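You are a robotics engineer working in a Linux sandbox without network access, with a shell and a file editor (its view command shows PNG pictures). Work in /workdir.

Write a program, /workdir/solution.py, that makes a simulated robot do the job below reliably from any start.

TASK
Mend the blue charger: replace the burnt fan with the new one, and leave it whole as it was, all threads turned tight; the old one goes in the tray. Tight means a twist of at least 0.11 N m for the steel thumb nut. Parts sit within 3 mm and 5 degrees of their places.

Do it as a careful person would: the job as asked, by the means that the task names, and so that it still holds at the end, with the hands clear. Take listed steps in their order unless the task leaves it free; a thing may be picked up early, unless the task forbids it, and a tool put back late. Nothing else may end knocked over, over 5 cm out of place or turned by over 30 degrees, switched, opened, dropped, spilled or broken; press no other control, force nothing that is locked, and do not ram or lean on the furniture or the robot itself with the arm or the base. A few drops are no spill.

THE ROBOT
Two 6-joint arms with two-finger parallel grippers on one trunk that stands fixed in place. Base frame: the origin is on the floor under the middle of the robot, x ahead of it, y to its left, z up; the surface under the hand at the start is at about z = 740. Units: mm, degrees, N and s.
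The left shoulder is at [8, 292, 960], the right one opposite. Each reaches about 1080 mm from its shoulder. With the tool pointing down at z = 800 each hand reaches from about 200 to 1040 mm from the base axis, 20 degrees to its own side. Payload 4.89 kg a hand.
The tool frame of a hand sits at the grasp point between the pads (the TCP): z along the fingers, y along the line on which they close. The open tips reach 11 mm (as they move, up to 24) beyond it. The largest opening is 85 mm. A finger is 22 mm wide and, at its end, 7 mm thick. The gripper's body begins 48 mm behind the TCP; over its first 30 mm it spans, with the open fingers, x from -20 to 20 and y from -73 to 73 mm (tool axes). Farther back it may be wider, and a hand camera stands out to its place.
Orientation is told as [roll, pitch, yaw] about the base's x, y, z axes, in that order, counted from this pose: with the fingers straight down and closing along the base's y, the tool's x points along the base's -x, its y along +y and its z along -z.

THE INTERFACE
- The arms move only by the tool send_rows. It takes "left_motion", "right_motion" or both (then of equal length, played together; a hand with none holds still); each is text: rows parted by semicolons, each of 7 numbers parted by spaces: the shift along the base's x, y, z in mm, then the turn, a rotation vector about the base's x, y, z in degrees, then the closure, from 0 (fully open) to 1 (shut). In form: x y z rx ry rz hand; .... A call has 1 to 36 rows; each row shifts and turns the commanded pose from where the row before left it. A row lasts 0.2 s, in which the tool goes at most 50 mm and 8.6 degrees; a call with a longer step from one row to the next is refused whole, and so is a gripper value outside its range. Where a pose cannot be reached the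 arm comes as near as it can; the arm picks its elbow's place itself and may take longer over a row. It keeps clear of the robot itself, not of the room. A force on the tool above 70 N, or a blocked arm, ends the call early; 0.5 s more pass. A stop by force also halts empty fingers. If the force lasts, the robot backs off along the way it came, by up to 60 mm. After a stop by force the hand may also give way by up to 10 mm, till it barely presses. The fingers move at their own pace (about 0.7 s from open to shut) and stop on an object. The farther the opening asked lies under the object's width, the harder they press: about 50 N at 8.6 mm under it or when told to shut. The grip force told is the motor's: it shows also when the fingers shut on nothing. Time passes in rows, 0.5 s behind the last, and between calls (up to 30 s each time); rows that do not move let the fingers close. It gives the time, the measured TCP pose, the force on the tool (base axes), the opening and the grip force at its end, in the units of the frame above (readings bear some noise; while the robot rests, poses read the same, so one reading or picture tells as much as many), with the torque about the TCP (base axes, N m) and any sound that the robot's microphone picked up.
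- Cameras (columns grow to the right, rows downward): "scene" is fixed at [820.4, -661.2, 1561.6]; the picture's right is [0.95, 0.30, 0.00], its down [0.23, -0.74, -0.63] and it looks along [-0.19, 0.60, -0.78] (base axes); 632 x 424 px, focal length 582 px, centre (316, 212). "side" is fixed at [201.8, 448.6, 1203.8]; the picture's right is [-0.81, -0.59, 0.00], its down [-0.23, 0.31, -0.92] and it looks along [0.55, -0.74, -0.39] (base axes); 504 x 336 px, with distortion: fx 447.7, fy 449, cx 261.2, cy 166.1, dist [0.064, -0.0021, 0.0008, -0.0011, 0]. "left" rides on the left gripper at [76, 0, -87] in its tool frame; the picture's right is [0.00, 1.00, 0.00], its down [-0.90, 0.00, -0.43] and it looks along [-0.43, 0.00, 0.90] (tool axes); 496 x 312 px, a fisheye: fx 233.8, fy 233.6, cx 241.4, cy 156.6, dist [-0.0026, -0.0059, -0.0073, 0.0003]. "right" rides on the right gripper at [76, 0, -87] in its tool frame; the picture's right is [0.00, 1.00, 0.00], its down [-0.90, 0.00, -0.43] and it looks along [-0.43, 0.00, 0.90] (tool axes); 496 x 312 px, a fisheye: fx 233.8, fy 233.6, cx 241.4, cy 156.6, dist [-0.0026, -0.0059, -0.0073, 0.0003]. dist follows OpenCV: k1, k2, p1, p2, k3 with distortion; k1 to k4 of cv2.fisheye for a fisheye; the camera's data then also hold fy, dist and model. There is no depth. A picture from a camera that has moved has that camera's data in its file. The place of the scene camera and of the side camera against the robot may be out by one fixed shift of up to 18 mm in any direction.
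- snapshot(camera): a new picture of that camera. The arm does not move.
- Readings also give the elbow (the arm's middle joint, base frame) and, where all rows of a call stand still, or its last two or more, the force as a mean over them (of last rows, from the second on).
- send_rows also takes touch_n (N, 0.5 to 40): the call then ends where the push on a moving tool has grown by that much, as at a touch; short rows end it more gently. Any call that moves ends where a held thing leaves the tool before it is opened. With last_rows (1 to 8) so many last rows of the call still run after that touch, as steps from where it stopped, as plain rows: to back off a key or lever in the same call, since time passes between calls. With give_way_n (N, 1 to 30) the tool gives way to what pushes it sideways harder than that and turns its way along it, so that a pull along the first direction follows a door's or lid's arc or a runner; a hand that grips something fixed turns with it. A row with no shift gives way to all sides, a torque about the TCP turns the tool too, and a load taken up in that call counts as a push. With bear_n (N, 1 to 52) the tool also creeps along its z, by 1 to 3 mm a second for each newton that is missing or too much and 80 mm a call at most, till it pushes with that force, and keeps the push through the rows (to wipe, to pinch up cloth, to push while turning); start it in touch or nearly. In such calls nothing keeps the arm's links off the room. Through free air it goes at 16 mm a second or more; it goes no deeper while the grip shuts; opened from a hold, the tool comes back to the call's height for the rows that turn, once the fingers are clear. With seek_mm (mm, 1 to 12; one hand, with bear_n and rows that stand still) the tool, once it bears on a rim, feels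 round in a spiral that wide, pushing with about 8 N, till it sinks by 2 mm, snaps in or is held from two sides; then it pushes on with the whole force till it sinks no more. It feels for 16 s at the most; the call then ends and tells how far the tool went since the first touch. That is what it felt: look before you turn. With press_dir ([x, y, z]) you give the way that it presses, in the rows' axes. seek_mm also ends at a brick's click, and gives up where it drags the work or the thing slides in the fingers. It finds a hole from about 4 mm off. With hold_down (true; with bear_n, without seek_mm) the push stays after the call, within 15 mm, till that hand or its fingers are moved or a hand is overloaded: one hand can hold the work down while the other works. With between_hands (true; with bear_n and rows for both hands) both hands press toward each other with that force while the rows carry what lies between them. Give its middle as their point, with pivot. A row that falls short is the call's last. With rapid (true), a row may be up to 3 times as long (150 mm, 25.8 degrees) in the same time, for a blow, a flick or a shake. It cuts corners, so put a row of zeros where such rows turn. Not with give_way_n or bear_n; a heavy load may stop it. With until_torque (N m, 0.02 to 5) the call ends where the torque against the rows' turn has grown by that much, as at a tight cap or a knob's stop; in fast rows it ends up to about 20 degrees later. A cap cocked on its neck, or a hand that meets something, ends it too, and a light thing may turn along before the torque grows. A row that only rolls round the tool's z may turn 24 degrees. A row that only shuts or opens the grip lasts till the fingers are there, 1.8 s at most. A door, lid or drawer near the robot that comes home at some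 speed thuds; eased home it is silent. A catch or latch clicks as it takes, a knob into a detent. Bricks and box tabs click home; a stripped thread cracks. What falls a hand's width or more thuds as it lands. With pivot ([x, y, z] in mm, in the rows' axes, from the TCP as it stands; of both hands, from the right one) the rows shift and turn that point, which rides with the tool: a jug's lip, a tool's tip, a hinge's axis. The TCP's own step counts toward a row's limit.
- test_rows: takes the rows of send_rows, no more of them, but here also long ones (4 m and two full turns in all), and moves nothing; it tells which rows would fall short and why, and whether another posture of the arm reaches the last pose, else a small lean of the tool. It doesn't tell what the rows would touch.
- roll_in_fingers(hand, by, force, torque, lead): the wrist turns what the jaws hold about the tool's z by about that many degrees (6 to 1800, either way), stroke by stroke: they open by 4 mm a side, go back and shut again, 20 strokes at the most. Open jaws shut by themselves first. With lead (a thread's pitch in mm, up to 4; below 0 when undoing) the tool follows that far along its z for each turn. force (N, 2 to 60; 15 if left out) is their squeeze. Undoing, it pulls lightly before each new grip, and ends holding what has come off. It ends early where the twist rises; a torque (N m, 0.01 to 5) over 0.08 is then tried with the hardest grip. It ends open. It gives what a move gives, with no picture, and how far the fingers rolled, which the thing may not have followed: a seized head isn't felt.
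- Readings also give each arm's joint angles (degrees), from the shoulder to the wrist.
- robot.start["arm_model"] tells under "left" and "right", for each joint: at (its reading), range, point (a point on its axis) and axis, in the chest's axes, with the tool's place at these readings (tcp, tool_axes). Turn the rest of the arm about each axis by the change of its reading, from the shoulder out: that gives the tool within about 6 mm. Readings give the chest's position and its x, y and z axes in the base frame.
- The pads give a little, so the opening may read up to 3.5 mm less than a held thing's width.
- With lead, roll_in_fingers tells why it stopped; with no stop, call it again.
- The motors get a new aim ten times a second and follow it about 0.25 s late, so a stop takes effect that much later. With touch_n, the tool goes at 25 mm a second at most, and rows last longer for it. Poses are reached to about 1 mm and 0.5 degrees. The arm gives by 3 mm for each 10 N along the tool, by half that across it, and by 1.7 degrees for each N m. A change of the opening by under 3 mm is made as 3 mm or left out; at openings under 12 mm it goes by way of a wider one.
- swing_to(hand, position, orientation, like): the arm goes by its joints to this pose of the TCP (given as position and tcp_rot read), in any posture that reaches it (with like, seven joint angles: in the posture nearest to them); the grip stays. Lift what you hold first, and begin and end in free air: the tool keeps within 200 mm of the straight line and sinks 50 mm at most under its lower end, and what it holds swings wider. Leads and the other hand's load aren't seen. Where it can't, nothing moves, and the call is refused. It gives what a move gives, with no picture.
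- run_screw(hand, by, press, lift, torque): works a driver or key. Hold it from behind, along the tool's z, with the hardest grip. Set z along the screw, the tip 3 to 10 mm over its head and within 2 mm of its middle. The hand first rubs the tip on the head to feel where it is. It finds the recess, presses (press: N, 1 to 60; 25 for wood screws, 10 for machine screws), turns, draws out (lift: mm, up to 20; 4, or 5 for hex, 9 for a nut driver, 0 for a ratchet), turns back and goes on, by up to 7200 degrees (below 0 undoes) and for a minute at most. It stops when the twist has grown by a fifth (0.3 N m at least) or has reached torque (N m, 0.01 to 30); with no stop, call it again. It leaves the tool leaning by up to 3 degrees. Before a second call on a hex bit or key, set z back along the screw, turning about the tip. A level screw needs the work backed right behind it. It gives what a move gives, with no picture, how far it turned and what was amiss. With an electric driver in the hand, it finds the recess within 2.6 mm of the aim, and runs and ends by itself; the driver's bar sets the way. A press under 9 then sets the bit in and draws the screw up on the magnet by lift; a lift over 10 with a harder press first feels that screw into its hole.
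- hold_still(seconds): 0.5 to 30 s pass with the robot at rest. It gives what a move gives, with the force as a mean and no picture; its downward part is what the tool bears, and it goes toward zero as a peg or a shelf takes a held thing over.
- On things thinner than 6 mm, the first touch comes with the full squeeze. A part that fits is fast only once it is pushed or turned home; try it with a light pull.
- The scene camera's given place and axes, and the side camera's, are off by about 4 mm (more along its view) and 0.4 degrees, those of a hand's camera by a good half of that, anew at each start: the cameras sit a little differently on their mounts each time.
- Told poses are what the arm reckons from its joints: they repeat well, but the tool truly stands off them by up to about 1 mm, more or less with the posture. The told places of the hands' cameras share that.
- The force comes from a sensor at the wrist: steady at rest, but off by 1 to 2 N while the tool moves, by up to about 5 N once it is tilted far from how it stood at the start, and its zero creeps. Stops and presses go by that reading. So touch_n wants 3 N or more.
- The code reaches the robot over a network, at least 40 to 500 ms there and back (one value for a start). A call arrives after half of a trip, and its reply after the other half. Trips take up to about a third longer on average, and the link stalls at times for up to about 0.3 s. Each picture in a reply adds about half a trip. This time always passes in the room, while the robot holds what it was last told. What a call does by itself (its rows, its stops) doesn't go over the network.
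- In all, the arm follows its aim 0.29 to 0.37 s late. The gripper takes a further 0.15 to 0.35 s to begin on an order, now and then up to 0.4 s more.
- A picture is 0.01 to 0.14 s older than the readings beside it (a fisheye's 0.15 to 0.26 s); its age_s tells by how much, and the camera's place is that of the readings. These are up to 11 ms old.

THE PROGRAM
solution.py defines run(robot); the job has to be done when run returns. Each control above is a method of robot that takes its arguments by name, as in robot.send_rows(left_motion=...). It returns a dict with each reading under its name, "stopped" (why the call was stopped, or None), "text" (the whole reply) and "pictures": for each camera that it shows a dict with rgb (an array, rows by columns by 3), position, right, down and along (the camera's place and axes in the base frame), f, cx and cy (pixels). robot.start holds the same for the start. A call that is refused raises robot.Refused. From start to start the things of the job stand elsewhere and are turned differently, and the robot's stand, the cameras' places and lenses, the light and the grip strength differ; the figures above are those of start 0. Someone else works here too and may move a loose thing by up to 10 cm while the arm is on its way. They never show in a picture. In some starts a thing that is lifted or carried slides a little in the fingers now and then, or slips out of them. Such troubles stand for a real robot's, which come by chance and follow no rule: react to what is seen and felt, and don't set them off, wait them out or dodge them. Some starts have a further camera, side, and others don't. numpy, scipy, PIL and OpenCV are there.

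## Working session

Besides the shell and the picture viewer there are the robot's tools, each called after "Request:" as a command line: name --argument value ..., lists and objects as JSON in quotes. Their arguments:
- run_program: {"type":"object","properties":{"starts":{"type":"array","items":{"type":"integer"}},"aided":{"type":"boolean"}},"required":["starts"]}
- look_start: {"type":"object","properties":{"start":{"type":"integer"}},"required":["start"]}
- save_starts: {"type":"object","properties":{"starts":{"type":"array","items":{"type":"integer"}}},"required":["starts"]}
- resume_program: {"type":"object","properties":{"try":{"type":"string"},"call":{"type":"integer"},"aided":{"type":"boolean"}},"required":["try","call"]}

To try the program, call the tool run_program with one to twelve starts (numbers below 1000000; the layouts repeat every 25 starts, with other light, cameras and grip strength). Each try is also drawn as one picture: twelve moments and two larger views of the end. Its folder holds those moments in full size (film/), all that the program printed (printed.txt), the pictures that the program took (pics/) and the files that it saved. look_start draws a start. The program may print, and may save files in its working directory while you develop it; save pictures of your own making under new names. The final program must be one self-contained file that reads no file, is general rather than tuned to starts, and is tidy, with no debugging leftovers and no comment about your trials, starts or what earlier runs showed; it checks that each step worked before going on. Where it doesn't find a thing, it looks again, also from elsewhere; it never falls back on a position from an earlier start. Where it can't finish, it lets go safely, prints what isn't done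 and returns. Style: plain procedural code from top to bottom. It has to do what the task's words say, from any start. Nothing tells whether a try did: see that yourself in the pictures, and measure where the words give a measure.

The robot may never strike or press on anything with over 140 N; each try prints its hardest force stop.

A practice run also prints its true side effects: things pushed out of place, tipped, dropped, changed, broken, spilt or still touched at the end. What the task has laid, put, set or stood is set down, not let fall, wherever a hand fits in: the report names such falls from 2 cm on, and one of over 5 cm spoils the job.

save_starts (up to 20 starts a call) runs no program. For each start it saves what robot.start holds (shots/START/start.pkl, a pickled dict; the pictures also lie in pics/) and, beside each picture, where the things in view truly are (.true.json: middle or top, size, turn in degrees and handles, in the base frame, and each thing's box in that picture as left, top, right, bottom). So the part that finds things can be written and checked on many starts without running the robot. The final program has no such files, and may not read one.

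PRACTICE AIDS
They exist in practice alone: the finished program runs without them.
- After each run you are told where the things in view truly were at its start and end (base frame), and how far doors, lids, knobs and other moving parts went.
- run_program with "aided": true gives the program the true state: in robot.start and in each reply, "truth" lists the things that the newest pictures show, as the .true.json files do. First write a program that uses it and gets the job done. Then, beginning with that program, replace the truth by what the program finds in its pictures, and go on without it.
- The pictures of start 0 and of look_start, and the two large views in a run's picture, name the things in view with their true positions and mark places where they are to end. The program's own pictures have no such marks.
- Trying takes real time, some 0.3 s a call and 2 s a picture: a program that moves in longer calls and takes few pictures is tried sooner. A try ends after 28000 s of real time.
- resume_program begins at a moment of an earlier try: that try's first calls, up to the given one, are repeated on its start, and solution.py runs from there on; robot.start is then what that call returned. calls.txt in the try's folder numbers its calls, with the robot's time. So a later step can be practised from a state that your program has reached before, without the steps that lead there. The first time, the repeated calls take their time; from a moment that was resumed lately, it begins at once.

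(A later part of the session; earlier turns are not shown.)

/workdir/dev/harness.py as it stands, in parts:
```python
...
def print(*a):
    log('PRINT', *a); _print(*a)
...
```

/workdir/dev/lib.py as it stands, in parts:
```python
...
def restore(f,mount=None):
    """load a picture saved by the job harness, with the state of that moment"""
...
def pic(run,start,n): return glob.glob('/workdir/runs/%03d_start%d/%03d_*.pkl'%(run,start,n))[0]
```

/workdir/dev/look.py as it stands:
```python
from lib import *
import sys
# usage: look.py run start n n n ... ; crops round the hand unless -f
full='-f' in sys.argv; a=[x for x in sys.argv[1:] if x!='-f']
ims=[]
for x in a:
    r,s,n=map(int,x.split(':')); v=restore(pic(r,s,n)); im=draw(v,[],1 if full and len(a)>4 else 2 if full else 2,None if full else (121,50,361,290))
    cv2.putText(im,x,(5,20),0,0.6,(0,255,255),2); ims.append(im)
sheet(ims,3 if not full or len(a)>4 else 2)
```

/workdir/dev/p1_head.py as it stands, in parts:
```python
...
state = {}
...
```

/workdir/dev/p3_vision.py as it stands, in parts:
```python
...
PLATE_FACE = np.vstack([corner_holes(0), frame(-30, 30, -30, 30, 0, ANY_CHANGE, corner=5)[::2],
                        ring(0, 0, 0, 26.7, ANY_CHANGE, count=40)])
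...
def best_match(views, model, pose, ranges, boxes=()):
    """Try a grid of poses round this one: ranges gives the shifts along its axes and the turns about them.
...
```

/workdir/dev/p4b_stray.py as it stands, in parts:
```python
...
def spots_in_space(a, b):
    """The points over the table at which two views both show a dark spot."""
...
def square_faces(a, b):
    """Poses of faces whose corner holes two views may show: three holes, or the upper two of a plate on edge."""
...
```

Request:
run_program --starts '[401,402,403,404,406,407,408,409]' --aided true

```text
start 401: the program ran to its end; ended at 716 s after 363 calls; force stops 0; side effects: none; picture: runs/039_start401/film.png
truly, at the start (base frame, mm): blue charger middle [657.0, -105.0, 795.0], turned -97.0 degrees; new fan middle [596.0, -269.0, 754.0], turned 53.0 degrees; white dust filter middle [657.0, -105.0, 828.0], turned -97.0 degrees; grey finger guard middle [657.0, -105.0, 837.0], turned -97.0 degrees; steel thumb nut middle [636.0, -77.0, 848.0], turned -97.0 degrees; steel thumb nut middle [679.0, -133.0, 848.0], turned -97.0 degrees; burnt fan middle [657.0, -110.0, 810.0], turned -97.0 degrees; tray top [660.0, 90.0, 746.0], turned -90.0 degrees; silver finned converter middle [644.0, 210.0, 752.0], turned 3.0 degrees; brown return box right front ear middle [557.0, 300.0, 741.0], turned to -0.0 degrees (shut 90.0, open 0.0); brown return box right side middle [626.0, 299.0, 741.0], turned to 0.0 degrees (shut 90.0, open 0.0); tray middle [660.0, 90.0, 754.0], turned -90.0 degrees; brown return box inner wall middle [513.0, 400.0, 741.0], turned to 0.0 degrees (shut 90.0, open 0.0); brown return box wall top middle [535.0, 400.0, 741.0], turned to -0.0 degrees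 (shut 90.0, open 0.0); brown return box right back ear middle [693.0, 300.0, 741.0], turned to 0.0 degrees (shut 90.0, open 0.0); brown return box front wall middle [558.0, 400.0, 741.0], turned to -0.0 degrees (shut 90.0, open 0.0)
truly, at the end (base frame, mm): blue charger middle [658.0, -105.0, 795.0], turned -97.0 degrees; new fan middle [633.0, -193.0, 810.0], turned -53.0 degrees; white dust filter middle [800.0, -9.0, 747.0], turned -30.0 degrees; grey finger guard middle [800.0, -9.0, 756.0], turned -30.0 degrees; steel thumb nut middle [780.0, -110.0, 749.0], turned 29.0 degrees; steel thumb nut middle [769.0, -180.0, 749.0], turned 23.0 degrees; burnt fan middle [660.0, 89.0, 758.0], turned -90.0 degrees; tray top [660.0, 90.0, 746.0], turned -90.0 degrees; brown return box inner wall middle [513.0, 400.0, 741.0], turned to 0.0 degrees (shut 90.0, open 0.0); brown return box left front ear middle [557.0, 500.0, 741.0], turned to -0.0 degrees (shut 90.0, open 0.0); brown return box wall top middle [535.0, 400.0, 741.0], turned to -0.0 degrees (shut 90.0, open 0.0); fan leaflet middle [1008.0, -69.0, 874.0], turned -89.0 degrees; brown return box front wall middle [558.0, 400.0, 741.0], turned to -0.0 degrees (shut 90.0, open 0.0); brown return box left side middle [626.0, 501.0, 741.0], turned to 0.0 degrees (shut 90.0, open 0.0); brown return box middle [626.0, 400.0, 741.0], turned -90.0 degrees; brown return box right front ear middle [557.0, 300.0, 741.0], turned to -0.0 degrees (shut 90.0, open 0.0)
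truly, parts that move: brown return box right front ear turns from 90 (shut) to 0 (open) degrees: -0 at the start, -0 to -0 on the way, -0 at the end; brown return box right side turns from 90 (shut) to 0 (open) degrees: 0 at the start, 0 to 0 on the way, 0 at the end; brown return box inner wall turns from 90 (shut) to 0 (open) degrees: 0 at the start, 0 to 0 on the way, 0 at the end; brown return box wall top turns from 90 (shut) to 0 (open) degrees: -0 at the start, -0 to -0 on the way, -0 at the end; brown return box right back ear turns from 90 (shut) to 0 (open) degrees: 0 at the start, 0 to 0 on the way, 0 at the end; brown return box front wall turns from 90 (shut) to 0 (open) degrees: -0 at the start, -0 to -0 on the way, -0 at the end; brown return box left front ear turns from 90 (shut) to 0 (open) degrees: -0 at the start, -0 to -0 on the way, -0 at the end; brown return box left side turns from 90 (shut) to 0 (open) degrees: 0 at the start, 0 to 0 on the way, 0 at the end
Mishap: the new fan slipped out of the fingers.
Mishap: the new fan slipped out of the fingers.
Stopped: lost. Not done: fit the new fan, put the filter back, put the guard back, screw the first nut tight, screw the second nut tight.

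start 402: the program ran to its end; ended at 756 s after 489 calls; force stops 0; side effects: fr old was dropped, not set down; picture: runs/039_start402/film.png
truly, at the start (base frame, mm): blue charger middle [630.0, -51.0, 795.0], turned -77.0 degrees; new fan middle [794.0, -9.0, 754.0], turned 57.0 degrees; white dust filter middle [630.0, -51.0, 828.0], turned -77.0 degrees; grey finger guard middle [630.0, -51.0, 837.0], turned -77.0 degrees; steel thumb nut middle [600.0, -33.0, 848.0], turned -77.0 degrees; steel thumb nut middle [660.0, -70.0, 848.0], turned -77.0 degrees; burnt fan middle [631.0, -56.0, 810.0], turned -77.0 degrees; tray top [709.0, 190.0, 746.0], turned -90.0 degrees; silver finned converter middle [694.0, 311.0, 752.0], turned 3.0 degrees; brown return box right front ear middle [606.0, 400.0, 741.0], turned to -0.0 degrees (shut 90.0, open 0.0); brown return box right side middle [676.0, 400.0, 741.0], turned to 0.0 degrees (shut 90.0, open 0.0); tray middle [709.0, 190.0, 754.0], turned -90.0 degrees; brown return box right back ear middle [743.0, 400.0, 741.0], turned to 0.0 degrees (shut 90.0, open 0.0); brown return box wall top middle [585.0, 500.0, 741.0], turned to -0.0 degrees (shut 90.0, open 0.0); brown return box inner wall middle [563.0, 500.0, 741.0], turned to 0.0 degrees (shut 90.0, open 0.0); brown return box front wall middle [607.0, 500.0, 741.0], turned to -0.0 degrees (shut 90.0, open 0.0)
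truly, at the end (base frame, mm): blue charger middle [630.0, -51.0, 795.0], turned -77.0 degrees; new fan middle [794.0, -9.0, 754.0], turned 57.0 degrees; white dust filter middle [841.0, -160.0, 747.0], turned -80.0 degrees; grey finger guard middle [841.0, -160.0, 756.0], turned -81.0 degrees; steel thumb nut middle [760.0, -120.0, 749.0], turned 48.0 degrees; steel thumb nut middle [590.0, 110.0, 749.0], turned 18.0 degrees; burnt fan middle [589.0, 82.0, 760.0], turned -105.0 degrees; tray top [710.0, 191.0, 746.0], turned -90.0 degrees; tray middle [710.0, 191.0, 754.0], turned -90.0 degrees; silver finned converter middle [694.0, 311.0, 752.0], turned 3.0 degrees; brown return box inner wall middle [563.0, 500.0, 741.0], turned to 0.0 degrees (shut 90.0, open 0.0); brown return box wall top middle [585.0, 500.0, 741.0], turned to -0.0 degrees (shut 90.0, open 0.0); brown return box front wall middle [607.0, 500.0, 741.0], turned to -0.0 degrees (shut 90.0, open 0.0); brown return box right front ear middle [606.0, 400.0, 741.0], turned to -0.0 degrees (shut 90.0, open 0.0); brown return box left front ear middle [606.0, 601.0, 741.0], turned to -0.0 degrees (shut 90.0, open 0.0); brown return box middle [676.0, 500.0, 741.0], turned -90.0 degrees
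truly, parts that move: brown return box right front ear turns from 90 (shut) to 0 (open) degrees: -0 at the start, -0 to -0 on the way, -0 at the end; brown return box right side turns from 90 (shut) to 0 (open) degrees: 0 at the start, 0 to 0 on the way, 0 at the end; brown return box right back ear turns from 90 (shut) to 0 (open) degrees: 0 at the start, 0 to 0 on the way, 0 at the end; brown return box wall top turns from 90 (shut) to 0 (open) degrees: -0 at the start, -0 to -0 on the way, -0 at the end; brown return box inner wall turns from 90 (shut) to 0 (open) degrees: 0 at the start, 0 to 0 on the way, 0 at the end; brown return box front wall turns from 90 (shut) to 0 (open) degrees: -0 at the start, -0 to -0 on the way, -0 at the end; brown return box left front ear turns from 90 (shut) to 0 (open) degrees: -0 at the start, -0 to -0 on the way, -0 at the end; brown return box left side turns from 90 (shut) to 0 (open) degrees: 0 at the start, 0 to 0 on the way, 0 at the end
Mishap: the old fan slipped out of the fingers.
Mishap: the old fan has moved.
Mishap: the old fan has moved.
Mishap: the old fan has moved.
Mishap: the old fan has moved.
Mishap: the old fan has moved.
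Mishap: the old fan has moved.
Mishap: the old fan has moved.
Mishap: the old fan has moved.
Mishap: the old fan has moved.
Mishap: the old fan has moved.
Mishap: the old fan has moved.
Mishap: the old fan has moved.
Mishap: the old fan has moved.
Mishap: the old fan has moved.
Mishap: the old fan has moved.
Stopped: too much went wrong. Not done: put the burnt fan in the tray, fit the new fan, put the filter back, put the guard back, screw the first nut tight, screw the second nut tight.

start 403: the program ran to its end; ended at 1466 s after 703 calls; force stops 0; side effects: fr old was dropped, not set down; picture: runs/039_start403/film.png
truly, at the start (base frame, mm): blue charger middle [738.0, -36.0, 795.0], turned -63.0 degrees; new fan middle [802.0, -218.0, 754.0], turned -68.0 degrees; white dust filter middle [738.0, -36.0, 828.0], turned -63.0 degrees; grey finger guard middle [738.0, -36.0, 837.0], turned -63.0 degrees; steel thumb nut middle [704.0, -25.0, 848.0], turned -63.0 degrees; steel thumb nut middle [771.0, -47.0, 848.0], turned -63.0 degrees; burnt fan middle [740.0, -40.0, 810.0], turned -63.0 degrees; tray top [810.0, 140.0, 746.0], turned -90.0 degrees; brown return box right front ear middle [707.0, 350.0, 741.0], turned to -0.0 degrees (shut 90.0, open 0.0); silver finned converter middle [794.0, 260.0, 752.0], turned 3.0 degrees; tray middle [810.0, 140.0, 754.0], turned -90.0 degrees; brown return box right side middle [776.0, 349.0, 741.0], turned to 0.0 degrees (shut 90.0, open 0.0); brown return box inner wall middle [663.0, 450.0, 741.0], turned to 0.0 degrees (shut 90.0, open 0.0)
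truly, at the end (base frame, mm): blue charger middle [738.0, -36.0, 795.0], turned -63.0 degrees; new fan middle [864.0, -99.0, 754.0], turned 3.0 degrees; white dust filter middle [879.0, 0.0, 747.0], turned -12.0 degrees; grey finger guard middle [879.0, 0.0, 756.0], turned -12.0 degrees; steel thumb nut middle [700.0, -190.0, 749.0], turned -6.0 degrees; steel thumb nut middle [689.0, 120.0, 749.0], turned 37.0 degrees; burnt fan middle [785.0, 136.0, 768.0], turned -23.0 degrees; tray top [809.0, 140.0, 746.0], turned -90.0 degrees; fan leaflet middle [1086.0, -28.0, 874.0], turned -105.0 degrees; tray middle [809.0, 140.0, 754.0], turned -90.0 degrees; brown return box inner wall middle [663.0, 450.0, 741.0], turned to 0.0 degrees (shut 90.0, open 0.0); brown return box wall top middle [685.0, 450.0, 741.0], turned to -0.0 degrees (shut 90.0, open 0.0); brown return box front wall middle [708.0, 450.0, 741.0], turned to -0.0 degrees (shut 90.0, open 0.0); brown return box left front ear middle [707.0, 550.0, 741.0], turned to -0.0 degrees (shut 90.0, open 0.0); silver finned converter middle [794.0, 260.0, 752.0], turned 3.0 degrees; brown return box right front ear middle [707.0, 350.0, 741.0], turned to -0.0 degrees (shut 90.0, open 0.0)
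truly, parts that move: brown return box right front ear turns from 90 (shut) to 0 (open) degrees: -0 at the start, -0 to -0 on the way, -0 at the end; brown return box right side turns from 90 (shut) to 0 (open) degrees: 0 at the start, 0 to 0 on the way, 0 at the end; brown return box inner wall turns from 90 (shut) to 0 (open) degrees: 0 at the start, 0 to 0 on the way, 0 at the end; brown return box wall top turns from 90 (shut) to 0 (open) degrees: -0 at the start, -0 to -0 on the way, -0 at the end; brown return box front wall turns from 90 (shut) to 0 (open) degrees: -0 at the start, -0 to -0 on the way, -0 at the end; brown return box left front ear turns from 90 (shut) to 0 (open) degrees: -0 at the start, -0 to -0 on the way, -0 at the end; brown return box right back ear turns from 90 (shut) to 0 (open) degrees: 0 at the start, 0 to 0 on the way, 0 at the end; brown return box right lid wing turns from 90 (shut) to 0 (open) degrees: 0 at the start, 0 to 0 on the way, 0 at the end
Mishap: the old fan slipped out of the fingers.
Mishap: the old fan slipped out of the fingers.
Mishap: the old fan has moved.
Mishap: the old fan did not come to stand.
Mishap: the old fan did not come to stand.
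Mishap: the old fan did not come to stand.
Mishap: the old fan did not come to stand.
Mishap: the old fan did not come to stand.
Mishap: the old fan did not come to stand.
Mishap: the old fan did not come to stand.
Mishap: the old fan did not come to stand.
Mishap: the old fan did not come to stand.
Mishap: the old fan did not come to stand.
Mishap: the old fan did not come to stand.
Mishap: the old fan did not come to stand.
Mishap: the old fan did not come to stand.
Stopped: too much went wrong. Not done: put the burnt fan in the tray, fit the new fan, put the filter back, put the guard back, screw the first nut tight, screw the second nut tight.

start 404: the program ran to its end; ended at 1568 s after 858 calls; force stops 0; side effects: fr old was dropped, not set down; picture: runs/039_start404/film.png
truly, at the start (base frame, mm): blue charger middle [852.0, -175.0, 795.0], turned -28.0 degrees; new fan middle [738.0, -354.0, 754.0], turned 158.0 degrees; white dust filter middle [852.0, -175.0, 828.0], turned -28.0 degrees; grey finger guard middle [852.0, -175.0, 837.0], turned -28.0 degrees; steel thumb nut middle [818.0, -186.0, 848.0], turned -28.0 degrees; steel thumb nut middle [886.0, -165.0, 848.0], turned -28.0 degrees; burnt fan middle [856.0, -178.0, 810.0], turned -28.0 degrees; tray top [760.0, -10.0, 746.0], turned -90.0 degrees; brown return box right front ear middle [657.0, 200.0, 741.0], turned to -0.0 degrees (shut 90.0, open 0.0); silver finned converter middle [744.0, 110.0, 752.0], turned 3.0 degrees; brown return box inner wall middle [613.0, 300.0, 741.0], turned to 0.0 degrees (shut 90.0, open 0.0); brown return box right side middle [726.0, 199.0, 741.0], turned to 0.0 degrees (shut 90.0, open 0.0); brown return box wall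 top middle [635.0, 300.0, 741.0], turned to -0.0 degrees (shut 90.0, open 0.0); brown return box front wall middle [658.0, 300.0, 741.0], turned to -0.0 degrees (shut 90.0, open 0.0); tray middle [760.0, -10.0, 754.0], turned -90.0 degrees; brown return box middle [726.0, 300.0, 741.0], turned -90.0 degrees
truly, at the end (base frame, mm): blue charger middle [852.0, -176.0, 795.0], turned -28.0 degrees; new fan middle [855.0, -178.0, 810.0], turned -29.0 degrees; white dust filter middle [852.0, -176.0, 828.0], turned -29.0 degrees; grey finger guard middle [852.0, -176.0, 837.0], turned -29.0 degrees; steel thumb nut middle [818.0, -186.0, 848.0], turned -13.0 degrees; steel thumb nut middle [886.0, -166.0, 848.0], turned -24.0 degrees; burnt fan middle [773.0, -14.0, 758.0], turned 62.0 degrees; tray top [760.0, -10.0, 746.0], turned -90.0 degrees; tray middle [760.0, -10.0, 754.0], turned -90.0 degrees; silver finned converter middle [744.0, 110.0, 752.0], turned 3.0 degrees; brown return box right back ear middle [793.0, 200.0, 741.0], turned to 0.0 degrees (shut 90.0, open 0.0); fan leaflet middle [1102.0, -187.0, 874.0], turned -99.0 degrees; brown return box right lid wing middle [859.0, 210.0, 741.0], turned to 0.0 degrees (shut 90.0, open 0.0); brown return box right side middle [726.0, 199.0, 741.0], turned to 0.0 degrees (shut 90.0, open 0.0); brown return box right front ear middle [657.0, 200.0, 741.0], turned to -0.0 degrees (shut 90.0, open 0.0); brown return box left front ear middle [657.0, 400.0, 741.0], turned to -0.0 degrees (shut 90.0, open 0.0)
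truly, parts that move: brown return box right front ear turns from 90 (shut) to 0 (open) degrees: -0 at the start, -0 to -0 on the way, -0 at the end; brown return box inner wall turns from 90 (shut) to 0 (open) degrees: 0 at the start, 0 to 0 on the way, 0 at the end; brown return box right side turns from 90 (shut) to 0 (open) degrees: 0 at the start, 0 to 0 on the way, 0 at the end; brown return box wall top turns from 90 (shut) to 0 (open) degrees: -0 at the start, -0 to -0 on the way, -0 at the end; brown return box front wall turns from 90 (shut) to 0 (open) degrees: -0 at the start, -0 to -0 on the way, -0 at the end; brown return box left front ear turns from 90 (shut) to 0 (open) degrees: -0 at the start, -0 to -0 on the way, -0 at the end; brown return box left side turns from 90 (shut) to 0 (open) degrees: 0 at the start, 0 to 0 on the way, 0 at the end; brown return box right back ear turns from 90 (shut) to 0 (open) degrees: 0 at the start, 0 to 0 on the way, 0 at the end
Mishap: the nut 1 slipped out of the fingers.
Mishap: the nut 2 slipped out of the fingers.
Mishap: the old fan slipped out of the fingers.
Mishap: the new fan slipped out of the fingers.
Mishap: the new fan slipped out of the fingers.
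Mishap: the nut 1 slipped out of the fingers.
Mishap: the nut 2 slipped out of the fingers.
Done: the new fan is in, both nuts are tight and the burnt fan is in the tray.

start 406: the program ran to its end; ended at 329 s after 192 calls; force stops 0; side effects: none; picture: runs/039_start406/film.png
truly, at the start (base frame, mm): blue charger middle [723.0, -79.0, 795.0], turned -124.0 degrees; new fan middle [900.0, -73.0, 754.0], turned 110.0 degrees; white dust filter middle [723.0, -79.0, 828.0], turned -124.0 degrees; grey finger guard middle [723.0, -79.0, 837.0], turned -124.0 degrees; steel thumb nut middle [717.0, -45.0, 848.0], turned -124.0 degrees; steel thumb nut middle [730.0, -114.0, 848.0], turned -124.0 degrees; burnt fan middle [721.0, -83.0, 810.0], turned -124.0 degrees; tray top [810.0, 90.0, 746.0], turned -90.0 degrees; brown return box right front ear middle [707.0, 300.0, 741.0], turned to -0.0 degrees (shut 90.0, open 0.0); silver finned converter middle [794.0, 210.0, 752.0], turned 3.0 degrees; brown return box inner wall middle [663.0, 400.0, 741.0], turned to 0.0 degrees (shut 90.0, open 0.0); brown return box right side middle [776.0, 299.0, 741.0], turned to 0.0 degrees (shut 90.0, open 0.0); brown return box wall top middle [685.0, 400.0, 741.0], turned to -0.0 degrees (shut 90.0, open 0.0); brown return box front wall middle [708.0, 400.0, 741.0], turned to -0.0 degrees (shut 90.0, open 0.0); tray middle [810.0, 90.0, 754.0], turned -90.0 degrees; brown return box middle [776.0, 400.0, 741.0], turned -90.0 degrees
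truly, at the end (base frame, mm): blue charger middle [723.0, -79.0, 795.0], turned -124.0 degrees; new fan middle [900.0, -73.0, 754.0], turned 110.0 degrees; white dust filter middle [723.0, -79.0, 828.0], turned -124.0 degrees; grey finger guard middle [723.0, -79.0, 837.0], turned -124.0 degrees; steel thumb nut middle [760.0, -98.0, 805.0], turned 5.0 degrees; steel thumb nut middle [730.0, -114.0, 848.0], turned -124.0 degrees; burnt fan middle [721.0, -83.0, 810.0], turned -124.0 degrees; tray top [810.0, 90.0, 746.0], turned -90.0 degrees; tray middle [810.0, 90.0, 754.0], turned -90.0 degrees; fan leaflet middle [1061.0, -88.0, 874.0], turned -88.0 degrees; silver finned converter middle [794.0, 210.0, 752.0], turned 3.0 degrees; brown return box inner wall middle [663.0, 400.0, 741.0], turned to 0.0 degrees (shut 90.0, open 0.0); brown return box wall top middle [685.0, 400.0, 741.0], turned to -0.0 degrees (shut 90.0, open 0.0); brown return box left front ear middle [707.0, 500.0, 741.0], turned to -0.0 degrees (shut 90.0, open 0.0); brown return box front wall middle [708.0, 400.0, 741.0], turned to -0.0 degrees (shut 90.0, open 0.0)
truly, parts that move: brown return box right front ear turns from 90 (shut) to 0 (open) degrees: -0 at the start, -0 to -0 on the way, -0 at the end; brown return box inner wall turns from 90 (shut) to 0 (open) degrees: 0 at the start, 0 to 0 on the way, 0 at the end; brown return box right side turns from 90 (shut) to 0 (open) degrees: 0 at the start, 0 to 0 on the way, 0 at the end; brown return box wall top turns from 90 (shut) to 0 (open) degrees: -0 at the start, -0 to -0 on the way, -0 at the end; brown return box front wall turns from 90 (shut) to 0 (open) degrees: -0 at the start, -0 to -0 on the way, -0 at the end;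 brown return box left front ear turns from 90 (shut) to 0 (open) degrees: -0 at the start, -0 to -0 on the way, -0 at the end; brown return box right back ear turns from 90 (shut) to 0 (open) degrees: 0 at the start, 0 to 0 on the way, 0 at the end
Mishap: the nut 1 slipped out of the fingers.
Stopped: lost. Not done: put the burnt fan in the tray, fit the new fan, put the filter back, put the guard back, screw the first nut tight, screw the second nut tight.

start 407: the program ran to its end; ended at 867 s after 464 calls; force stops 0; side effects: none; picture: runs/039_start407/film.png
truly, at the start (base frame, mm): blue charger middle [592.0, -107.0, 795.0], turned -97.0 degrees; new fan middle [741.0, -91.0, 754.0], turned 103.0 degrees; white dust filter middle [592.0, -107.0, 828.0], turned -97.0 degrees; grey finger guard middle [592.0, -107.0, 837.0], turned -97.0 degrees; steel thumb nut middle [570.0, -79.0, 848.0], turned -97.0 degrees; steel thumb nut middle [614.0, -134.0, 848.0], turned -97.0 degrees; burnt fan middle [592.0, -111.0, 810.0], turned -97.0 degrees; tray top [659.0, 90.0, 746.0], turned -90.0 degrees; tray middle [659.0, 90.0, 754.0], turned -90.0 degrees; silver finned converter middle [644.0, 211.0, 752.0], turned 3.0 degrees; fan leaflet middle [916.0, -93.0, 874.0], turned -95.0 degrees; brown return box right front ear middle [556.0, 300.0, 741.0], turned to -0.0 degrees (shut 90.0, open 0.0); brown return box right side middle [626.0, 300.0, 741.0], turned to 0.0 degrees (shut 90.0, open 0.0); brown return box right back ear middle [693.0, 300.0, 741.0], turned to 0.0 degrees (shut 90.0, open 0.0)
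truly, at the end (base frame, mm): blue charger middle [592.0, -107.0, 795.0], turned -97.0 degrees; new fan middle [592.0, -111.0, 810.0], turned -97.0 degrees; white dust filter middle [592.0, -107.0, 828.0], turned -97.0 degrees; grey finger guard middle [592.0, -107.0, 837.0], turned -97.0 degrees; steel thumb nut middle [570.0, -79.0, 848.0], turned 148.0 degrees; steel thumb nut middle [614.0, -135.0, 848.0], turned 79.0 degrees; burnt fan middle [660.0, 90.0, 758.0], turned -90.0 degrees; tray top [659.0, 90.0, 746.0], turned -90.0 degrees; tray middle [659.0, 90.0, 754.0], turned -90.0 degrees; silver finned converter middle [644.0, 211.0, 752.0], turned 3.0 degrees; fan leaflet middle [916.0, -93.0, 874.0], turned -95.0 degrees; brown return box inner wall middle [513.0, 400.0, 741.0], turned to 0.0 degrees (shut 90.0, open 0.0); brown return box left front ear middle [556.0, 501.0, 741.0], turned to -0.0 degrees (shut 90.0, open 0.0); brown return box wall top middle [535.0, 400.0, 741.0], turned to -0.0 degrees (shut 90.0, open 0.0); brown return box front wall middle [557.0, 400.0, 741.0], turned to -0.0 degrees (shut 90.0, open 0.0); brown return box right side middle [626.0, 300.0, 741.0], turned to 0.0 degrees (shut 90.0, open 0.0)
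truly, parts that move: brown return box right front ear turns from 90 (shut) to 0 (open) degrees: -0 at the start, -0 to -0 on the way, -0 at the end; brown return box right side turns from 90 (shut) to 0 (open) degrees: 0 at the start, 0 to 0 on the way, 0 at the end; brown return box right back ear turns from 90 (shut) to 0 (open) degrees: 0 at the start, 0 to 0 on the way, 0 at the end; brown return box inner wall turns from 90 (shut) to 0 (open) degrees: 0 at the start, 0 to 0 on the way, 0 at the end; brown return box left front ear turns from 90 (shut) to 0 (open) degrees: -0 at the start, -0 to -0 on the way, -0 at the end; brown return box wall top turns from 90 (shut) to 0 (open) degrees: -0 at the start, -0 to -0 on the way, -0 at the end; brown return box front wall turns from 90 (shut) to 0 (open) degrees: -0 at the start, -0 to -0 on the way, -0 at the end; brown return box left side turns from 90 (shut) to 0 (open) degrees: 0 at the start, 0 to 0 on the way, 0 at the end
Mishap: the new fan slipped out of the fingers.
Mishap: the new fan slipped out of the fingers.
Done: the new fan is in, both nuts are tight and the burnt fan is in the tray.

start 408: the program ran to its end; ended at 1117 s after 646 calls; force stops 0; side effects: fr old was dropped, not set down; picture: runs/039_start408/film.png
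truly, at the start (base frame, mm): blue charger middle [814.0, -48.0, 795.0], turned -103.0 degrees; new fan middle [637.0, 1.0, 754.0], turned -144.0 degrees; white dust filter middle [814.0, -48.0, 828.0], turned -103.0 degrees; grey finger guard middle [814.0, -48.0, 837.0], turned -103.0 degrees; steel thumb nut middle [795.0, -18.0, 848.0], turned -103.0 degrees; steel thumb nut middle [833.0, -78.0, 848.0], turned -103.0 degrees; burnt fan middle [813.0, -52.0, 810.0], turned -103.0 degrees; tray top [709.0, 140.0, 746.0], turned -90.0 degrees; silver finned converter middle [694.0, 261.0, 752.0], turned 3.0 degrees; tray middle [709.0, 140.0, 754.0], turned -90.0 degrees; brown return box right front ear middle [606.0, 350.0, 741.0], turned to -0.0 degrees (shut 90.0, open 0.0); brown return box right side middle [676.0, 350.0, 741.0], turned to 0.0 degrees (shut 90.0, open 0.0)
truly, at the end (base frame, mm): blue charger middle [814.0, -48.0, 795.0], turned -103.0 degrees; new fan middle [859.0, 131.0, 754.0], turned -63.0 degrees; white dust filter middle [620.0, -180.0, 747.0], turned -119.0 degrees; grey finger guard middle [620.0, -180.0, 756.0], turned -119.0 degrees; steel thumb nut middle [679.0, -111.0, 749.0], turned 30.0 degrees; steel thumb nut middle [740.0, -178.0, 749.0], turned -57.0 degrees; burnt fan middle [706.0, 156.0, 768.0], turned -84.0 degrees; tray top [710.0, 141.0, 746.0], turned -90.0 degrees; fan leaflet middle [1033.0, -19.0, 874.0], turned -89.0 degrees; tray middle [710.0, 141.0, 754.0], turned -90.0 degrees; silver finned converter middle [694.0, 261.0, 752.0], turned 3.0 degrees; brown return box right lid wing middle [809.0, 360.0, 741.0], turned to 0.0 degrees (shut 90.0, open 0.0); brown return box right back ear middle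 [743.0, 350.0, 741.0], turned to 0.0 degrees (shut 90.0, open 0.0); brown return box inner wall middle [563.0, 450.0, 741.0], turned to 0.0 degrees (shut 90.0, open 0.0); brown return box wall top middle [585.0, 450.0, 741.0], turned to -0.0 degrees (shut 90.0, open 0.0); brown return box front wall middle [607.0, 450.0, 741.0], turned to -0.0 degrees (shut 90.0, open 0.0)
truly, parts that move: brown return box right front ear turns from 90 (shut) to 0 (open) degrees: -0 at the start, -0 to -0 on the way, -0 at the end; brown return box right side turns from 90 (shut) to 0 (open) degrees: 0 at the start, 0 to 0 on the way, 0 at the end; brown return box inner wall turns from 90 (shut) to 0 (open) degrees: 0 at the start, 0 to 0 on the way, 0 at the end; brown return box wall top turns from 90 (shut) to 0 (open) degrees: -0 at the start, -0 to -0 on the way, -0 at the end; brown return box front wall turns from 90 (shut) to 0 (open) degrees: -0 at the start, -0 to -0 on the way, -0 at the end; brown return box left front ear turns from 90 (shut) to 0 (open) degrees: -0 at the start, -0 to -0 on the way, -0 at the end; brown return box left side turns from 90 (shut) to 0 (open) degrees: 0 at the start, 0 to 0 on the way, 0 at the end; brown return box right lid wing turns from 90 (shut) to 0 (open) degrees: 0 at the start, 0 to 0 on the way, 0 at the end
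Mishap: the old fan slipped out of the fingers.
Mishap: the old fan slipped out of the fingers.
Mishap: the old fan slipped out of the fingers.
Mishap: the old fan did not come to stand.
Mishap: the old fan did not come to stand.
Mishap: the old fan did not come to stand.
Mishap: the old fan did not come to stand.
Mishap: the old fan did not come to stand.
Mishap: the old fan did not come to stand.
Mishap: the fingers missed the old fan.
Mishap: the fingers missed the old fan.
Mishap: the fingers missed the old fan.
Mishap: the fingers missed the old fan.
Mishap: the fingers missed the old fan.
Mishap: the fingers missed the old fan.
Mishap: the fingers missed the old fan.
Stopped: too much went wrong. Not done: put the burnt fan in the tray, fit the new fan, put the filter back, put the guard back, screw the first nut tight, screw the second nut tight.

start 409: the program ran to its end; ended at 1174 s after 602 calls; force stops 0; side effects: fr old was dropped, not set down; picture: runs/039_start409/film.png
truly, at the start (base frame, mm): blue charger middle [824.0, -26.0, 795.0], turned -48.0 degrees; new fan middle [582.0, -191.0, 754.0], turned 3.0 degrees; white dust filter middle [824.0, -26.0, 828.0], turned -48.0 degrees; grey finger guard middle [824.0, -26.0, 837.0], turned -48.0 degrees; steel thumb nut middle [789.0, -24.0, 848.0], turned -48.0 degrees; steel thumb nut middle [859.0, -28.0, 848.0], turned -48.0 degrees; burnt fan middle [827.0, -29.0, 810.0], turned -48.0 degrees; tray top [619.0, 41.0, 746.0], turned -10.0 degrees; silver finned converter middle [694.0, 311.0, 752.0], turned 3.0 degrees; tray middle [619.0, 41.0, 754.0], turned -10.0 degrees; brown return box right side middle [676.0, 400.0, 741.0], turned to 0.0 degrees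 (shut 90.0, open 0.0); brown return box right front ear middle [606.0, 400.0, 741.0], turned to -0.0 degrees (shut 90.0, open 0.0); brown return box right back ear middle [743.0, 400.0, 741.0], turned to 0.0 degrees (shut 90.0, open 0.0); brown return box right lid wing middle [809.0, 410.0, 741.0], turned to 0.0 degrees (shut 90.0, open 0.0); brown return box middle [676.0, 500.0, 741.0], turned -90.0 degrees; brown return box front wall middle [607.0, 500.0, 741.0], turned to -0.0 degrees (shut 90.0, open 0.0)
truly, at the end (base frame, mm): blue charger middle [823.0, -26.0, 795.0], turned -48.0 degrees; new fan middle [826.0, -29.0, 810.0], turned -48.0 degrees; white dust filter middle [823.0, -25.0, 828.0], turned -48.0 degrees; grey finger guard middle [823.0, -25.0, 837.0], turned -48.0 degrees; steel thumb nut middle [788.0, -24.0, 848.0], turned 55.0 degrees; steel thumb nut middle [859.0, -28.0, 848.0], turned 79.0 degrees; burnt fan middle [615.0, 40.0, 758.0], turned -10.0 degrees; tray top [619.0, 41.0, 746.0], turned -10.0 degrees; tray middle [619.0, 41.0, 754.0], turned -10.0 degrees; brown return box inner wall middle [563.0, 500.0, 741.0], turned to 0.0 degrees (shut 90.0, open 0.0); brown return box wall top middle [585.0, 500.0, 741.0], turned to -0.0 degrees (shut 90.0, open 0.0); brown return box front wall middle [607.0, 500.0, 741.0], turned to -0.0 degrees (shut 90.0, open 0.0); silver finned converter middle [694.0, 311.0, 752.0], turned 3.0 degrees; brown return box right front ear middle [606.0, 400.0, 741.0], turned to -0.0 degrees (shut 90.0, open 0.0); brown return box left front ear middle [606.0, 601.0, 741.0], turned to -0.0 degrees (shut 90.0, open 0.0); brown return box middle [676.0, 500.0, 741.0], turned -90.0 degrees
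truly, parts that move: brown return box right side turns from 90 (shut) to 0 (open) degrees: 0 at the start, 0 to 0 on the way, 0 at the end; brown return box right front ear turns from 90 (shut) to 0 (open) degrees: -0 at the start, -0 to -0 on the way, -0 at the end; brown return box right back ear turns from 90 (shut) to 0 (open) degrees: 0 at the start, 0 to 0 on the way, 0 at the end; brown return box right lid wing turns from 90 (shut) to 0 (open) degrees: 0 at the start, 0 to 0 on the way, 0 at the end; brown return box front wall turns from 90 (shut) to 0 (open) degrees: -0 at the start, -0 to -0 on the way, -0 at the end; brown return box inner wall turns from 90 (shut) to 0 (open) degrees: 0 at the start, 0 to 0 on the way, 0 at the end; brown return box wall top turns from 90 (shut) to 0 (open) degrees: -0 at the start, -0 to -0 on the way, -0 at the end; brown return box left front ear turns from 90 (shut) to 0 (open) degrees: -0 at the start, -0 to -0 on the way, -0 at the end
Mishap: the old fan slipped out of the fingers.
Mishap: the new fan slipped out of the fingers.
Mishap: the new fan slipped out of the fingers.
Mishap: the nut 2 slipped out of the fingers.
Mishap: the nut 2 slipped out of the fingers.
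Done: the new fan is in, both nuts are tight and the burnt fan is in the tray.
```

```bash
cd /workdir/runs; for d in 039_*; do echo "== $d"; grep -E 'CHAOS (drop|found|lost|data)' $d/log.txt | sed -E 's/\.0\b//g; s/CHAOS //' | cut -c1-190 | awk '{k=$4 $5 $6 $NF; if (k!=p) print; p=k}' | head -16; done
```

```text
== 039_start401
 442s c188 p32 drop new fan (606.3 -244.5 907.2 | 21.5) [([606, -258, 754], 10, 0)]
 466s c204 p35 found new fan (600.9 -258.2 742 | 9.5) 0.00 truth [([606, -258, 754], 10, 0)]
 496s c221 p37 drop new fan (637.5 -173.9 911.9 | -66.6) [([633, -193, 810], -53, 0)]
 680s c343 p70 lost new fan [([633, -193, 810], -53, 0)]
 712s c361 p78 data new fan 90 905.00 ([633, -193, 810], -53, 0)
== 039_start402
 361s c179 p24 drop old fan (655.5 154.4 913.8 | 172.5) [([589, 82, 760], -105, 165)]
 382s c195 p27 found old fan (589.3 83.3 742 | -105.1) 0.00 truth [([589, 82, 760], -105, 165)]
== 039_start403
 380s c168 p25 drop old fan (785.1 139.2 910.2 | 135) [([786, 136, 768], -23, 18)]
 435s c202 p33 found old fan (800.7 -212.9 742 | -67.5) 0.00 truth [([786, 136, 768], -23, 18)]
 519s c250 p37 drop old fan (898.9 -109.5 905.2 | -68.3) [([786, 136, 768], -23, 18)]
 541s c266 p40 found old fan (899.2 -109.6 742 | -65.6) 0.00 truth [([786, 136, 768], -23, 18)]
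== 039_start404
 152s c66 p12 drop nut 1 (765.4 -235.2 905.3 | 95.9) [([771, -228, 749], 82, 0), ([886, -165, 848], -28, 0)]
 219s c112 p29 found nut 1 (771.5 -229 742 | 0) 0.00 truth [([771, -228, 749], 82, 0), ([886, -165, 848], -28, 0)]
 337s c163 p32 drop nut 2 (850.3 -310 904.6 | 88.6) [([771, -228, 749], 82, 0), ([929, -291, 749], 158, 180)]
 405s c209 p49 found nut 2 (929.5 -291.5 756 | 180) 180.00 truth [([771, -228, 749], 82, 0), ([929, -291, 749], 158, 180)]
 519s c272 p66 found nut 2 (661 -180.3 750 | 12) 90.00 truth [([771, -228, 749], 82, 0), ([659, -172, 749], 10, 90)]
 625s c335 p83 found nut 2 (650 -100 742 | 0) 0.00 truth [([771, -228, 749], 82, 0), ([649, -99, 749], 33, 0)]
 703s c377 p90 drop old fan (765 -15.3 906.1 | 81.5) [([773, -14, 758], 62, 0)]
 723s c393 p93 found old fan (772.4 -19.2 742 | 62) 0.00 truth [([773, -14, 758], 62, 0)]
 751s c410 p96 drop new fan (750.2 -306.2 907.6 | 17.9) [([742, -323, 754], -173, 0)]
 772s c426 p99 found new fan (747.1 -323.4 742 | -172.7) 0.00 truth [([742, -323, 754], -173, 0)]
 802s c445 p101 drop new fan (746.3 -322.3 876.4 | 7.5) [([739, -312, 754], -171, 0)]
 821s c457 p103 found new fan (744.5 -312.7 742 | -171.1) 0.00 truth [([739, -312, 754], -171, 0)]
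 950s c533 p115 drop nut 1 (770.8 -230.8 877.3 | 59.7) [([788, -221, 749], -122, 180), ([649, -99, 749], 33, 0)]
1018s c579 p132 found nut 1 (788.5 -221.5 756 | 180) 180.00 truth [([788, -221, 749], -122, 180), ([649, -99, 749], 33, 0)]
1336s c737 p154 drop nut 2 (649.3 -100.1 905.4 | 0.3) [([818, -186, 848], -13, 0), ([653, -108, 749], 60, 0)]
1401s c783 p171 found nut 2 (653.5 -108.5 742 | 0) 0.00 truth [([818, -186, 848], -13, 0), ([653, -108, 749], 60, 0)]
== 039_start406
 148s c67 p12 drop nut 1 (809.3 -160.3 905.1 | 159.6) [([760, -98, 805], 5, 0), ([730, -114, 848], -124, 0)]
 277s c153 p45 lost nut 1 [([760, -98, 805], 5, 0), ([730, -114, 848], -124, 0)]
 303s c171 p53 data nut 1 0 915.00 ([760, -98, 805], 5, 0)
== 039_start407
 396s c196 p31 drop new fan (741.1 -95.9 877.2 | -77) [([733, -100, 754], 107, 0)]
 411s c208 p33 found new fan (733.9 -105 742 | 107) 0.00 truth [([733, -100, 754], 107, 0)]
 437s c227 p35 drop new fan (733.8 -103.9 904.4 | -73.2) [([748, -100, 754], 118, 0)]
 460s c247 p39 found new fan (749.4 -104.4 742 | 118.4) 0.00 truth [([748, -100, 754], 118, 0)]
== 039_start408
 337s c163 p24 drop old fan (694.8 188.7 915 | 90) [([706, 155, 768], -85, 17)]
 380s c193 p31 found old fan (641.6 4.1 742 | -143.3) 0.00 truth [([706, 155, 768], -85, 17)]
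 487s c263 p38 drop old fan (570.6 120.8 877 | -103.9) [([706, 155, 768], -85, 17)]
 507s c279 p41 found old fan (555.2 125.1 742 | -96.9) 0.00 truth [([706, 155, 768], -85, 17)]
== 039_start409
 364s c158 p25 drop old fan (614.6 41.4 904.4 | 169.9) [([615, 40, 758], -10, 0)]
 380s c170 p27 found old fan (610.1 40.6 742 | -10.2) 0.00 truth [([615, 40, 758], -10, 0)]
 414s c189 p29 drop new fan (576.5 -191.6 877.5 | 2.7) [([576, -179, 754], 5, 0)]
 437s c205 p32 found new fan (571.2 -179.2 742 | 5.3) 0.00 truth [([576, -179, 754], 5, 0)]
 467s c224 p34 drop new fan (570.4 -178 904.5 | 5.1) [([579, -177, 754], 3, 0)]
 485s c236 p36 found new fan (574.5 -177.6 742 | 2.8) 0.00 truth [([579, -177, 754], 3, 0)]
 770s c383 p52 drop nut 2 (697.9 -59.5 909.2 | 88.2) [([788, -24, 848], 55, 0), ([691, -67, 749], 151, 0)]
 838s c429 p69 found nut 2 (691 -66.5 742 | 0) 0.00 truth [([788, -24, 848], 55, 0), ([691, -67, 749], 151, 0)]
 865s c447 p70 drop nut 2 (690.3 -67 905.2 | -120) [([788, -24, 848], 55, 0), ([691, -66, 749], 152, 0)]
 931s c493 p87 found nut 2 (691 -66.5 742 | 0) 0.00 truth [([788, -24, 848], 55, 0), ([691, -66, 749], 152, 0)]
```

```bash
cd /workdir/dev; ls ../runs/039_start406 | tail -22 | head -16 | tr '\n' ' '; python3 look.py 39:402:25 39:402:27 39:403:26 39:408:25 39:401:72 39:401:75 39:406:46 39:406:49 39:406:52 -f
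```

```text
047_circle_round.pkl 048_circle_round.pkl 049_circle_round.pkl 050_circle_round.pkl 051_circle_round.pkl 052_circle_round.pkl 053_circle_round.pkl 054_circle_round.pkl 055_circle_round.pkl 056_circle_round.pkl 057_circle_round.pkl 058_circle_round.pkl 059_circle_round.pkl 060_circle_round.pkl 061_circle_round.pkl calls.txt 
```

View /workdir/v/a.png

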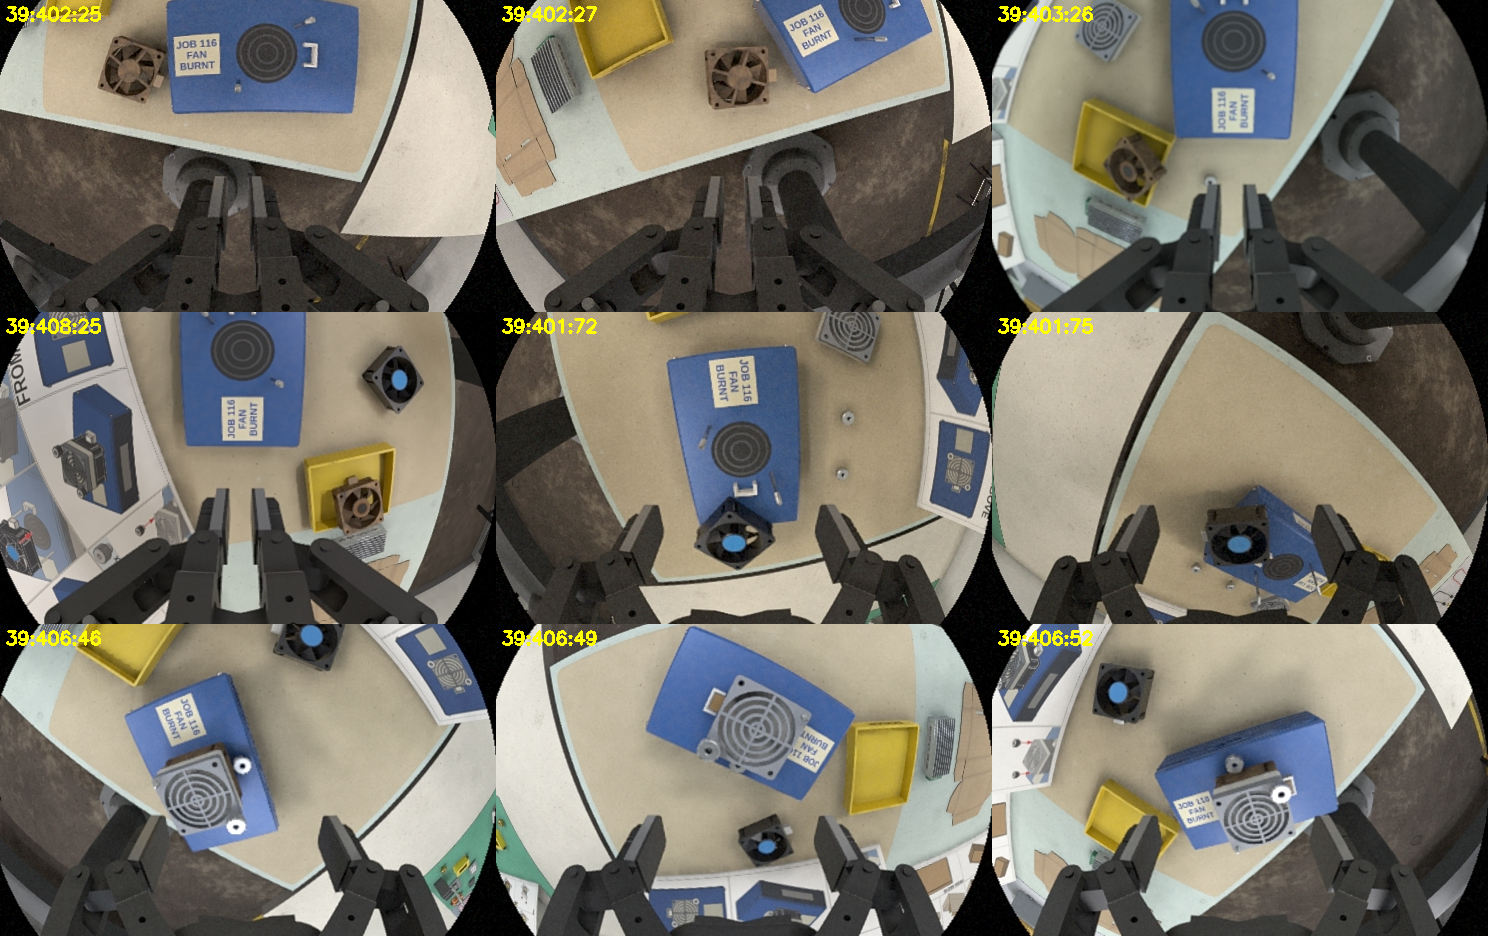

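```bash
cd /workdir/dev; cat > t50.py <<'E'
from lib import *
import sys,time
def views_of(run,start,a,b): return [restore(pic(run,start,n)) for n in range(a,b+1)]
for run,start,a,b,name in [(39,401,71,78,None),(39,406,46,53,'new fan'),(39,404,14,21,'new fan'),(39,404,34,41,'new fan'),(39,409,54,61,'old fan'),(39,404,117,124,'old fan'),(38,318,40,47,'old fan'),(38,319,43,50,'old fan')]:
    vs=views_of(run,start,a,b)
    tgt=np.array([629,-190,823.]) if name is None else state['things'][name][0]+[0,0,25]
    t=time.time(); out=[]
    for pair in zip(vs,vs[1:]+vs[:1]):
        P=spots_in_space(*pair); near=P[(np.abs(np.linalg.norm((P-tgt)[:,:2],axis=1)-35.4)<4)&(np.abs(P[:,2]-tgt[2])<4)]
        fs=[best_match(pair,PLATE_FACE,f,[0]*6) for f in square_faces(*pair) if math.dist(f[0],tgt)<8]
        out.append('%d/%d:%s'%(len(near),len(P),'%.2f'%max([s for f,s in fs]) if fs else '-'))
    print(run,start,name,tgt,'dist',np.round(np.mean([v['pose'][0] for v in vs],0)-tgt),out,'%.1fs'%(time.time()-t))
E
python3 t50.py
```

```text
39 401 None [ 629. -190.  823.] dist [  4.  -3. 169.] ['4/69:0.97', '4/105:0.96', '4/66:0.96', '4/42:0.96', '4/61:0.95', '4/46:0.93', '4/35:0.96', '4/60:0.98'] 0.5s
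39 406 new fan [900.  -77.5 767. ] dist [-139.  -20.  237.] ['2/91:-', '3/71:0.88', '3/74:0.85', '2/62:-', '2/66:-', '4/102:0.96', '2/121:-', '2/87:-'] 0.4s
39 404 new fan [ 742.5 -355.   767. ] dist [ 24. 120. 235.] ['3/63:0.92', '2/66:-', '3/43:0.91', '4/52:0.97', '2/64:-', '2/67:-', '3/65:0.92', '4/52:0.93'] 0.4s
39 404 new fan [ 742.5 -355.   767. ] dist [108.  45. 236.] ['2/18:-', '2/22:0.76', '4/38:0.95', '3/51:0.93', '3/40:0.94', '4/41:0.98', '3/27:0.94', '2/35:-'] 0.3s
39 409 old fan [610.12  40.64 767.  ] dist [  88. -100.  235.] ['1/48:0.95', '1/38:-', '1/27:-', '3/66:0.95', '2/57:-', '2/49:-', '0/32:-', '2/38:-'] 0.3s
39 404 old fan [772.43 -19.25 767.  ] dist [  -2. -211.  236.] ['0/67:-', '0/55:-', '0/24:-', '2/49:-', '1/64:-', '1/58:-', '0/60:-', '0/82:-'] 0.3s
38 318 old fan [810.31  -4.64 771.  ] dist [-140. -236.  219.] ['0/92:-', '0/93:-', '0/80:-', '0/66:-', '0/59:-', '0/62:-', '0/57:-', '0/66:-'] 0.4s
38 319 old fan [709.86 144.11 771.  ] dist [ -70. -314.  234.] ['0/1:-', '0/6:-', '0/11:-', '0/2:-', '0/3:-', '0/5:-', '0/11:-', '0/27:-'] 0.3s
```

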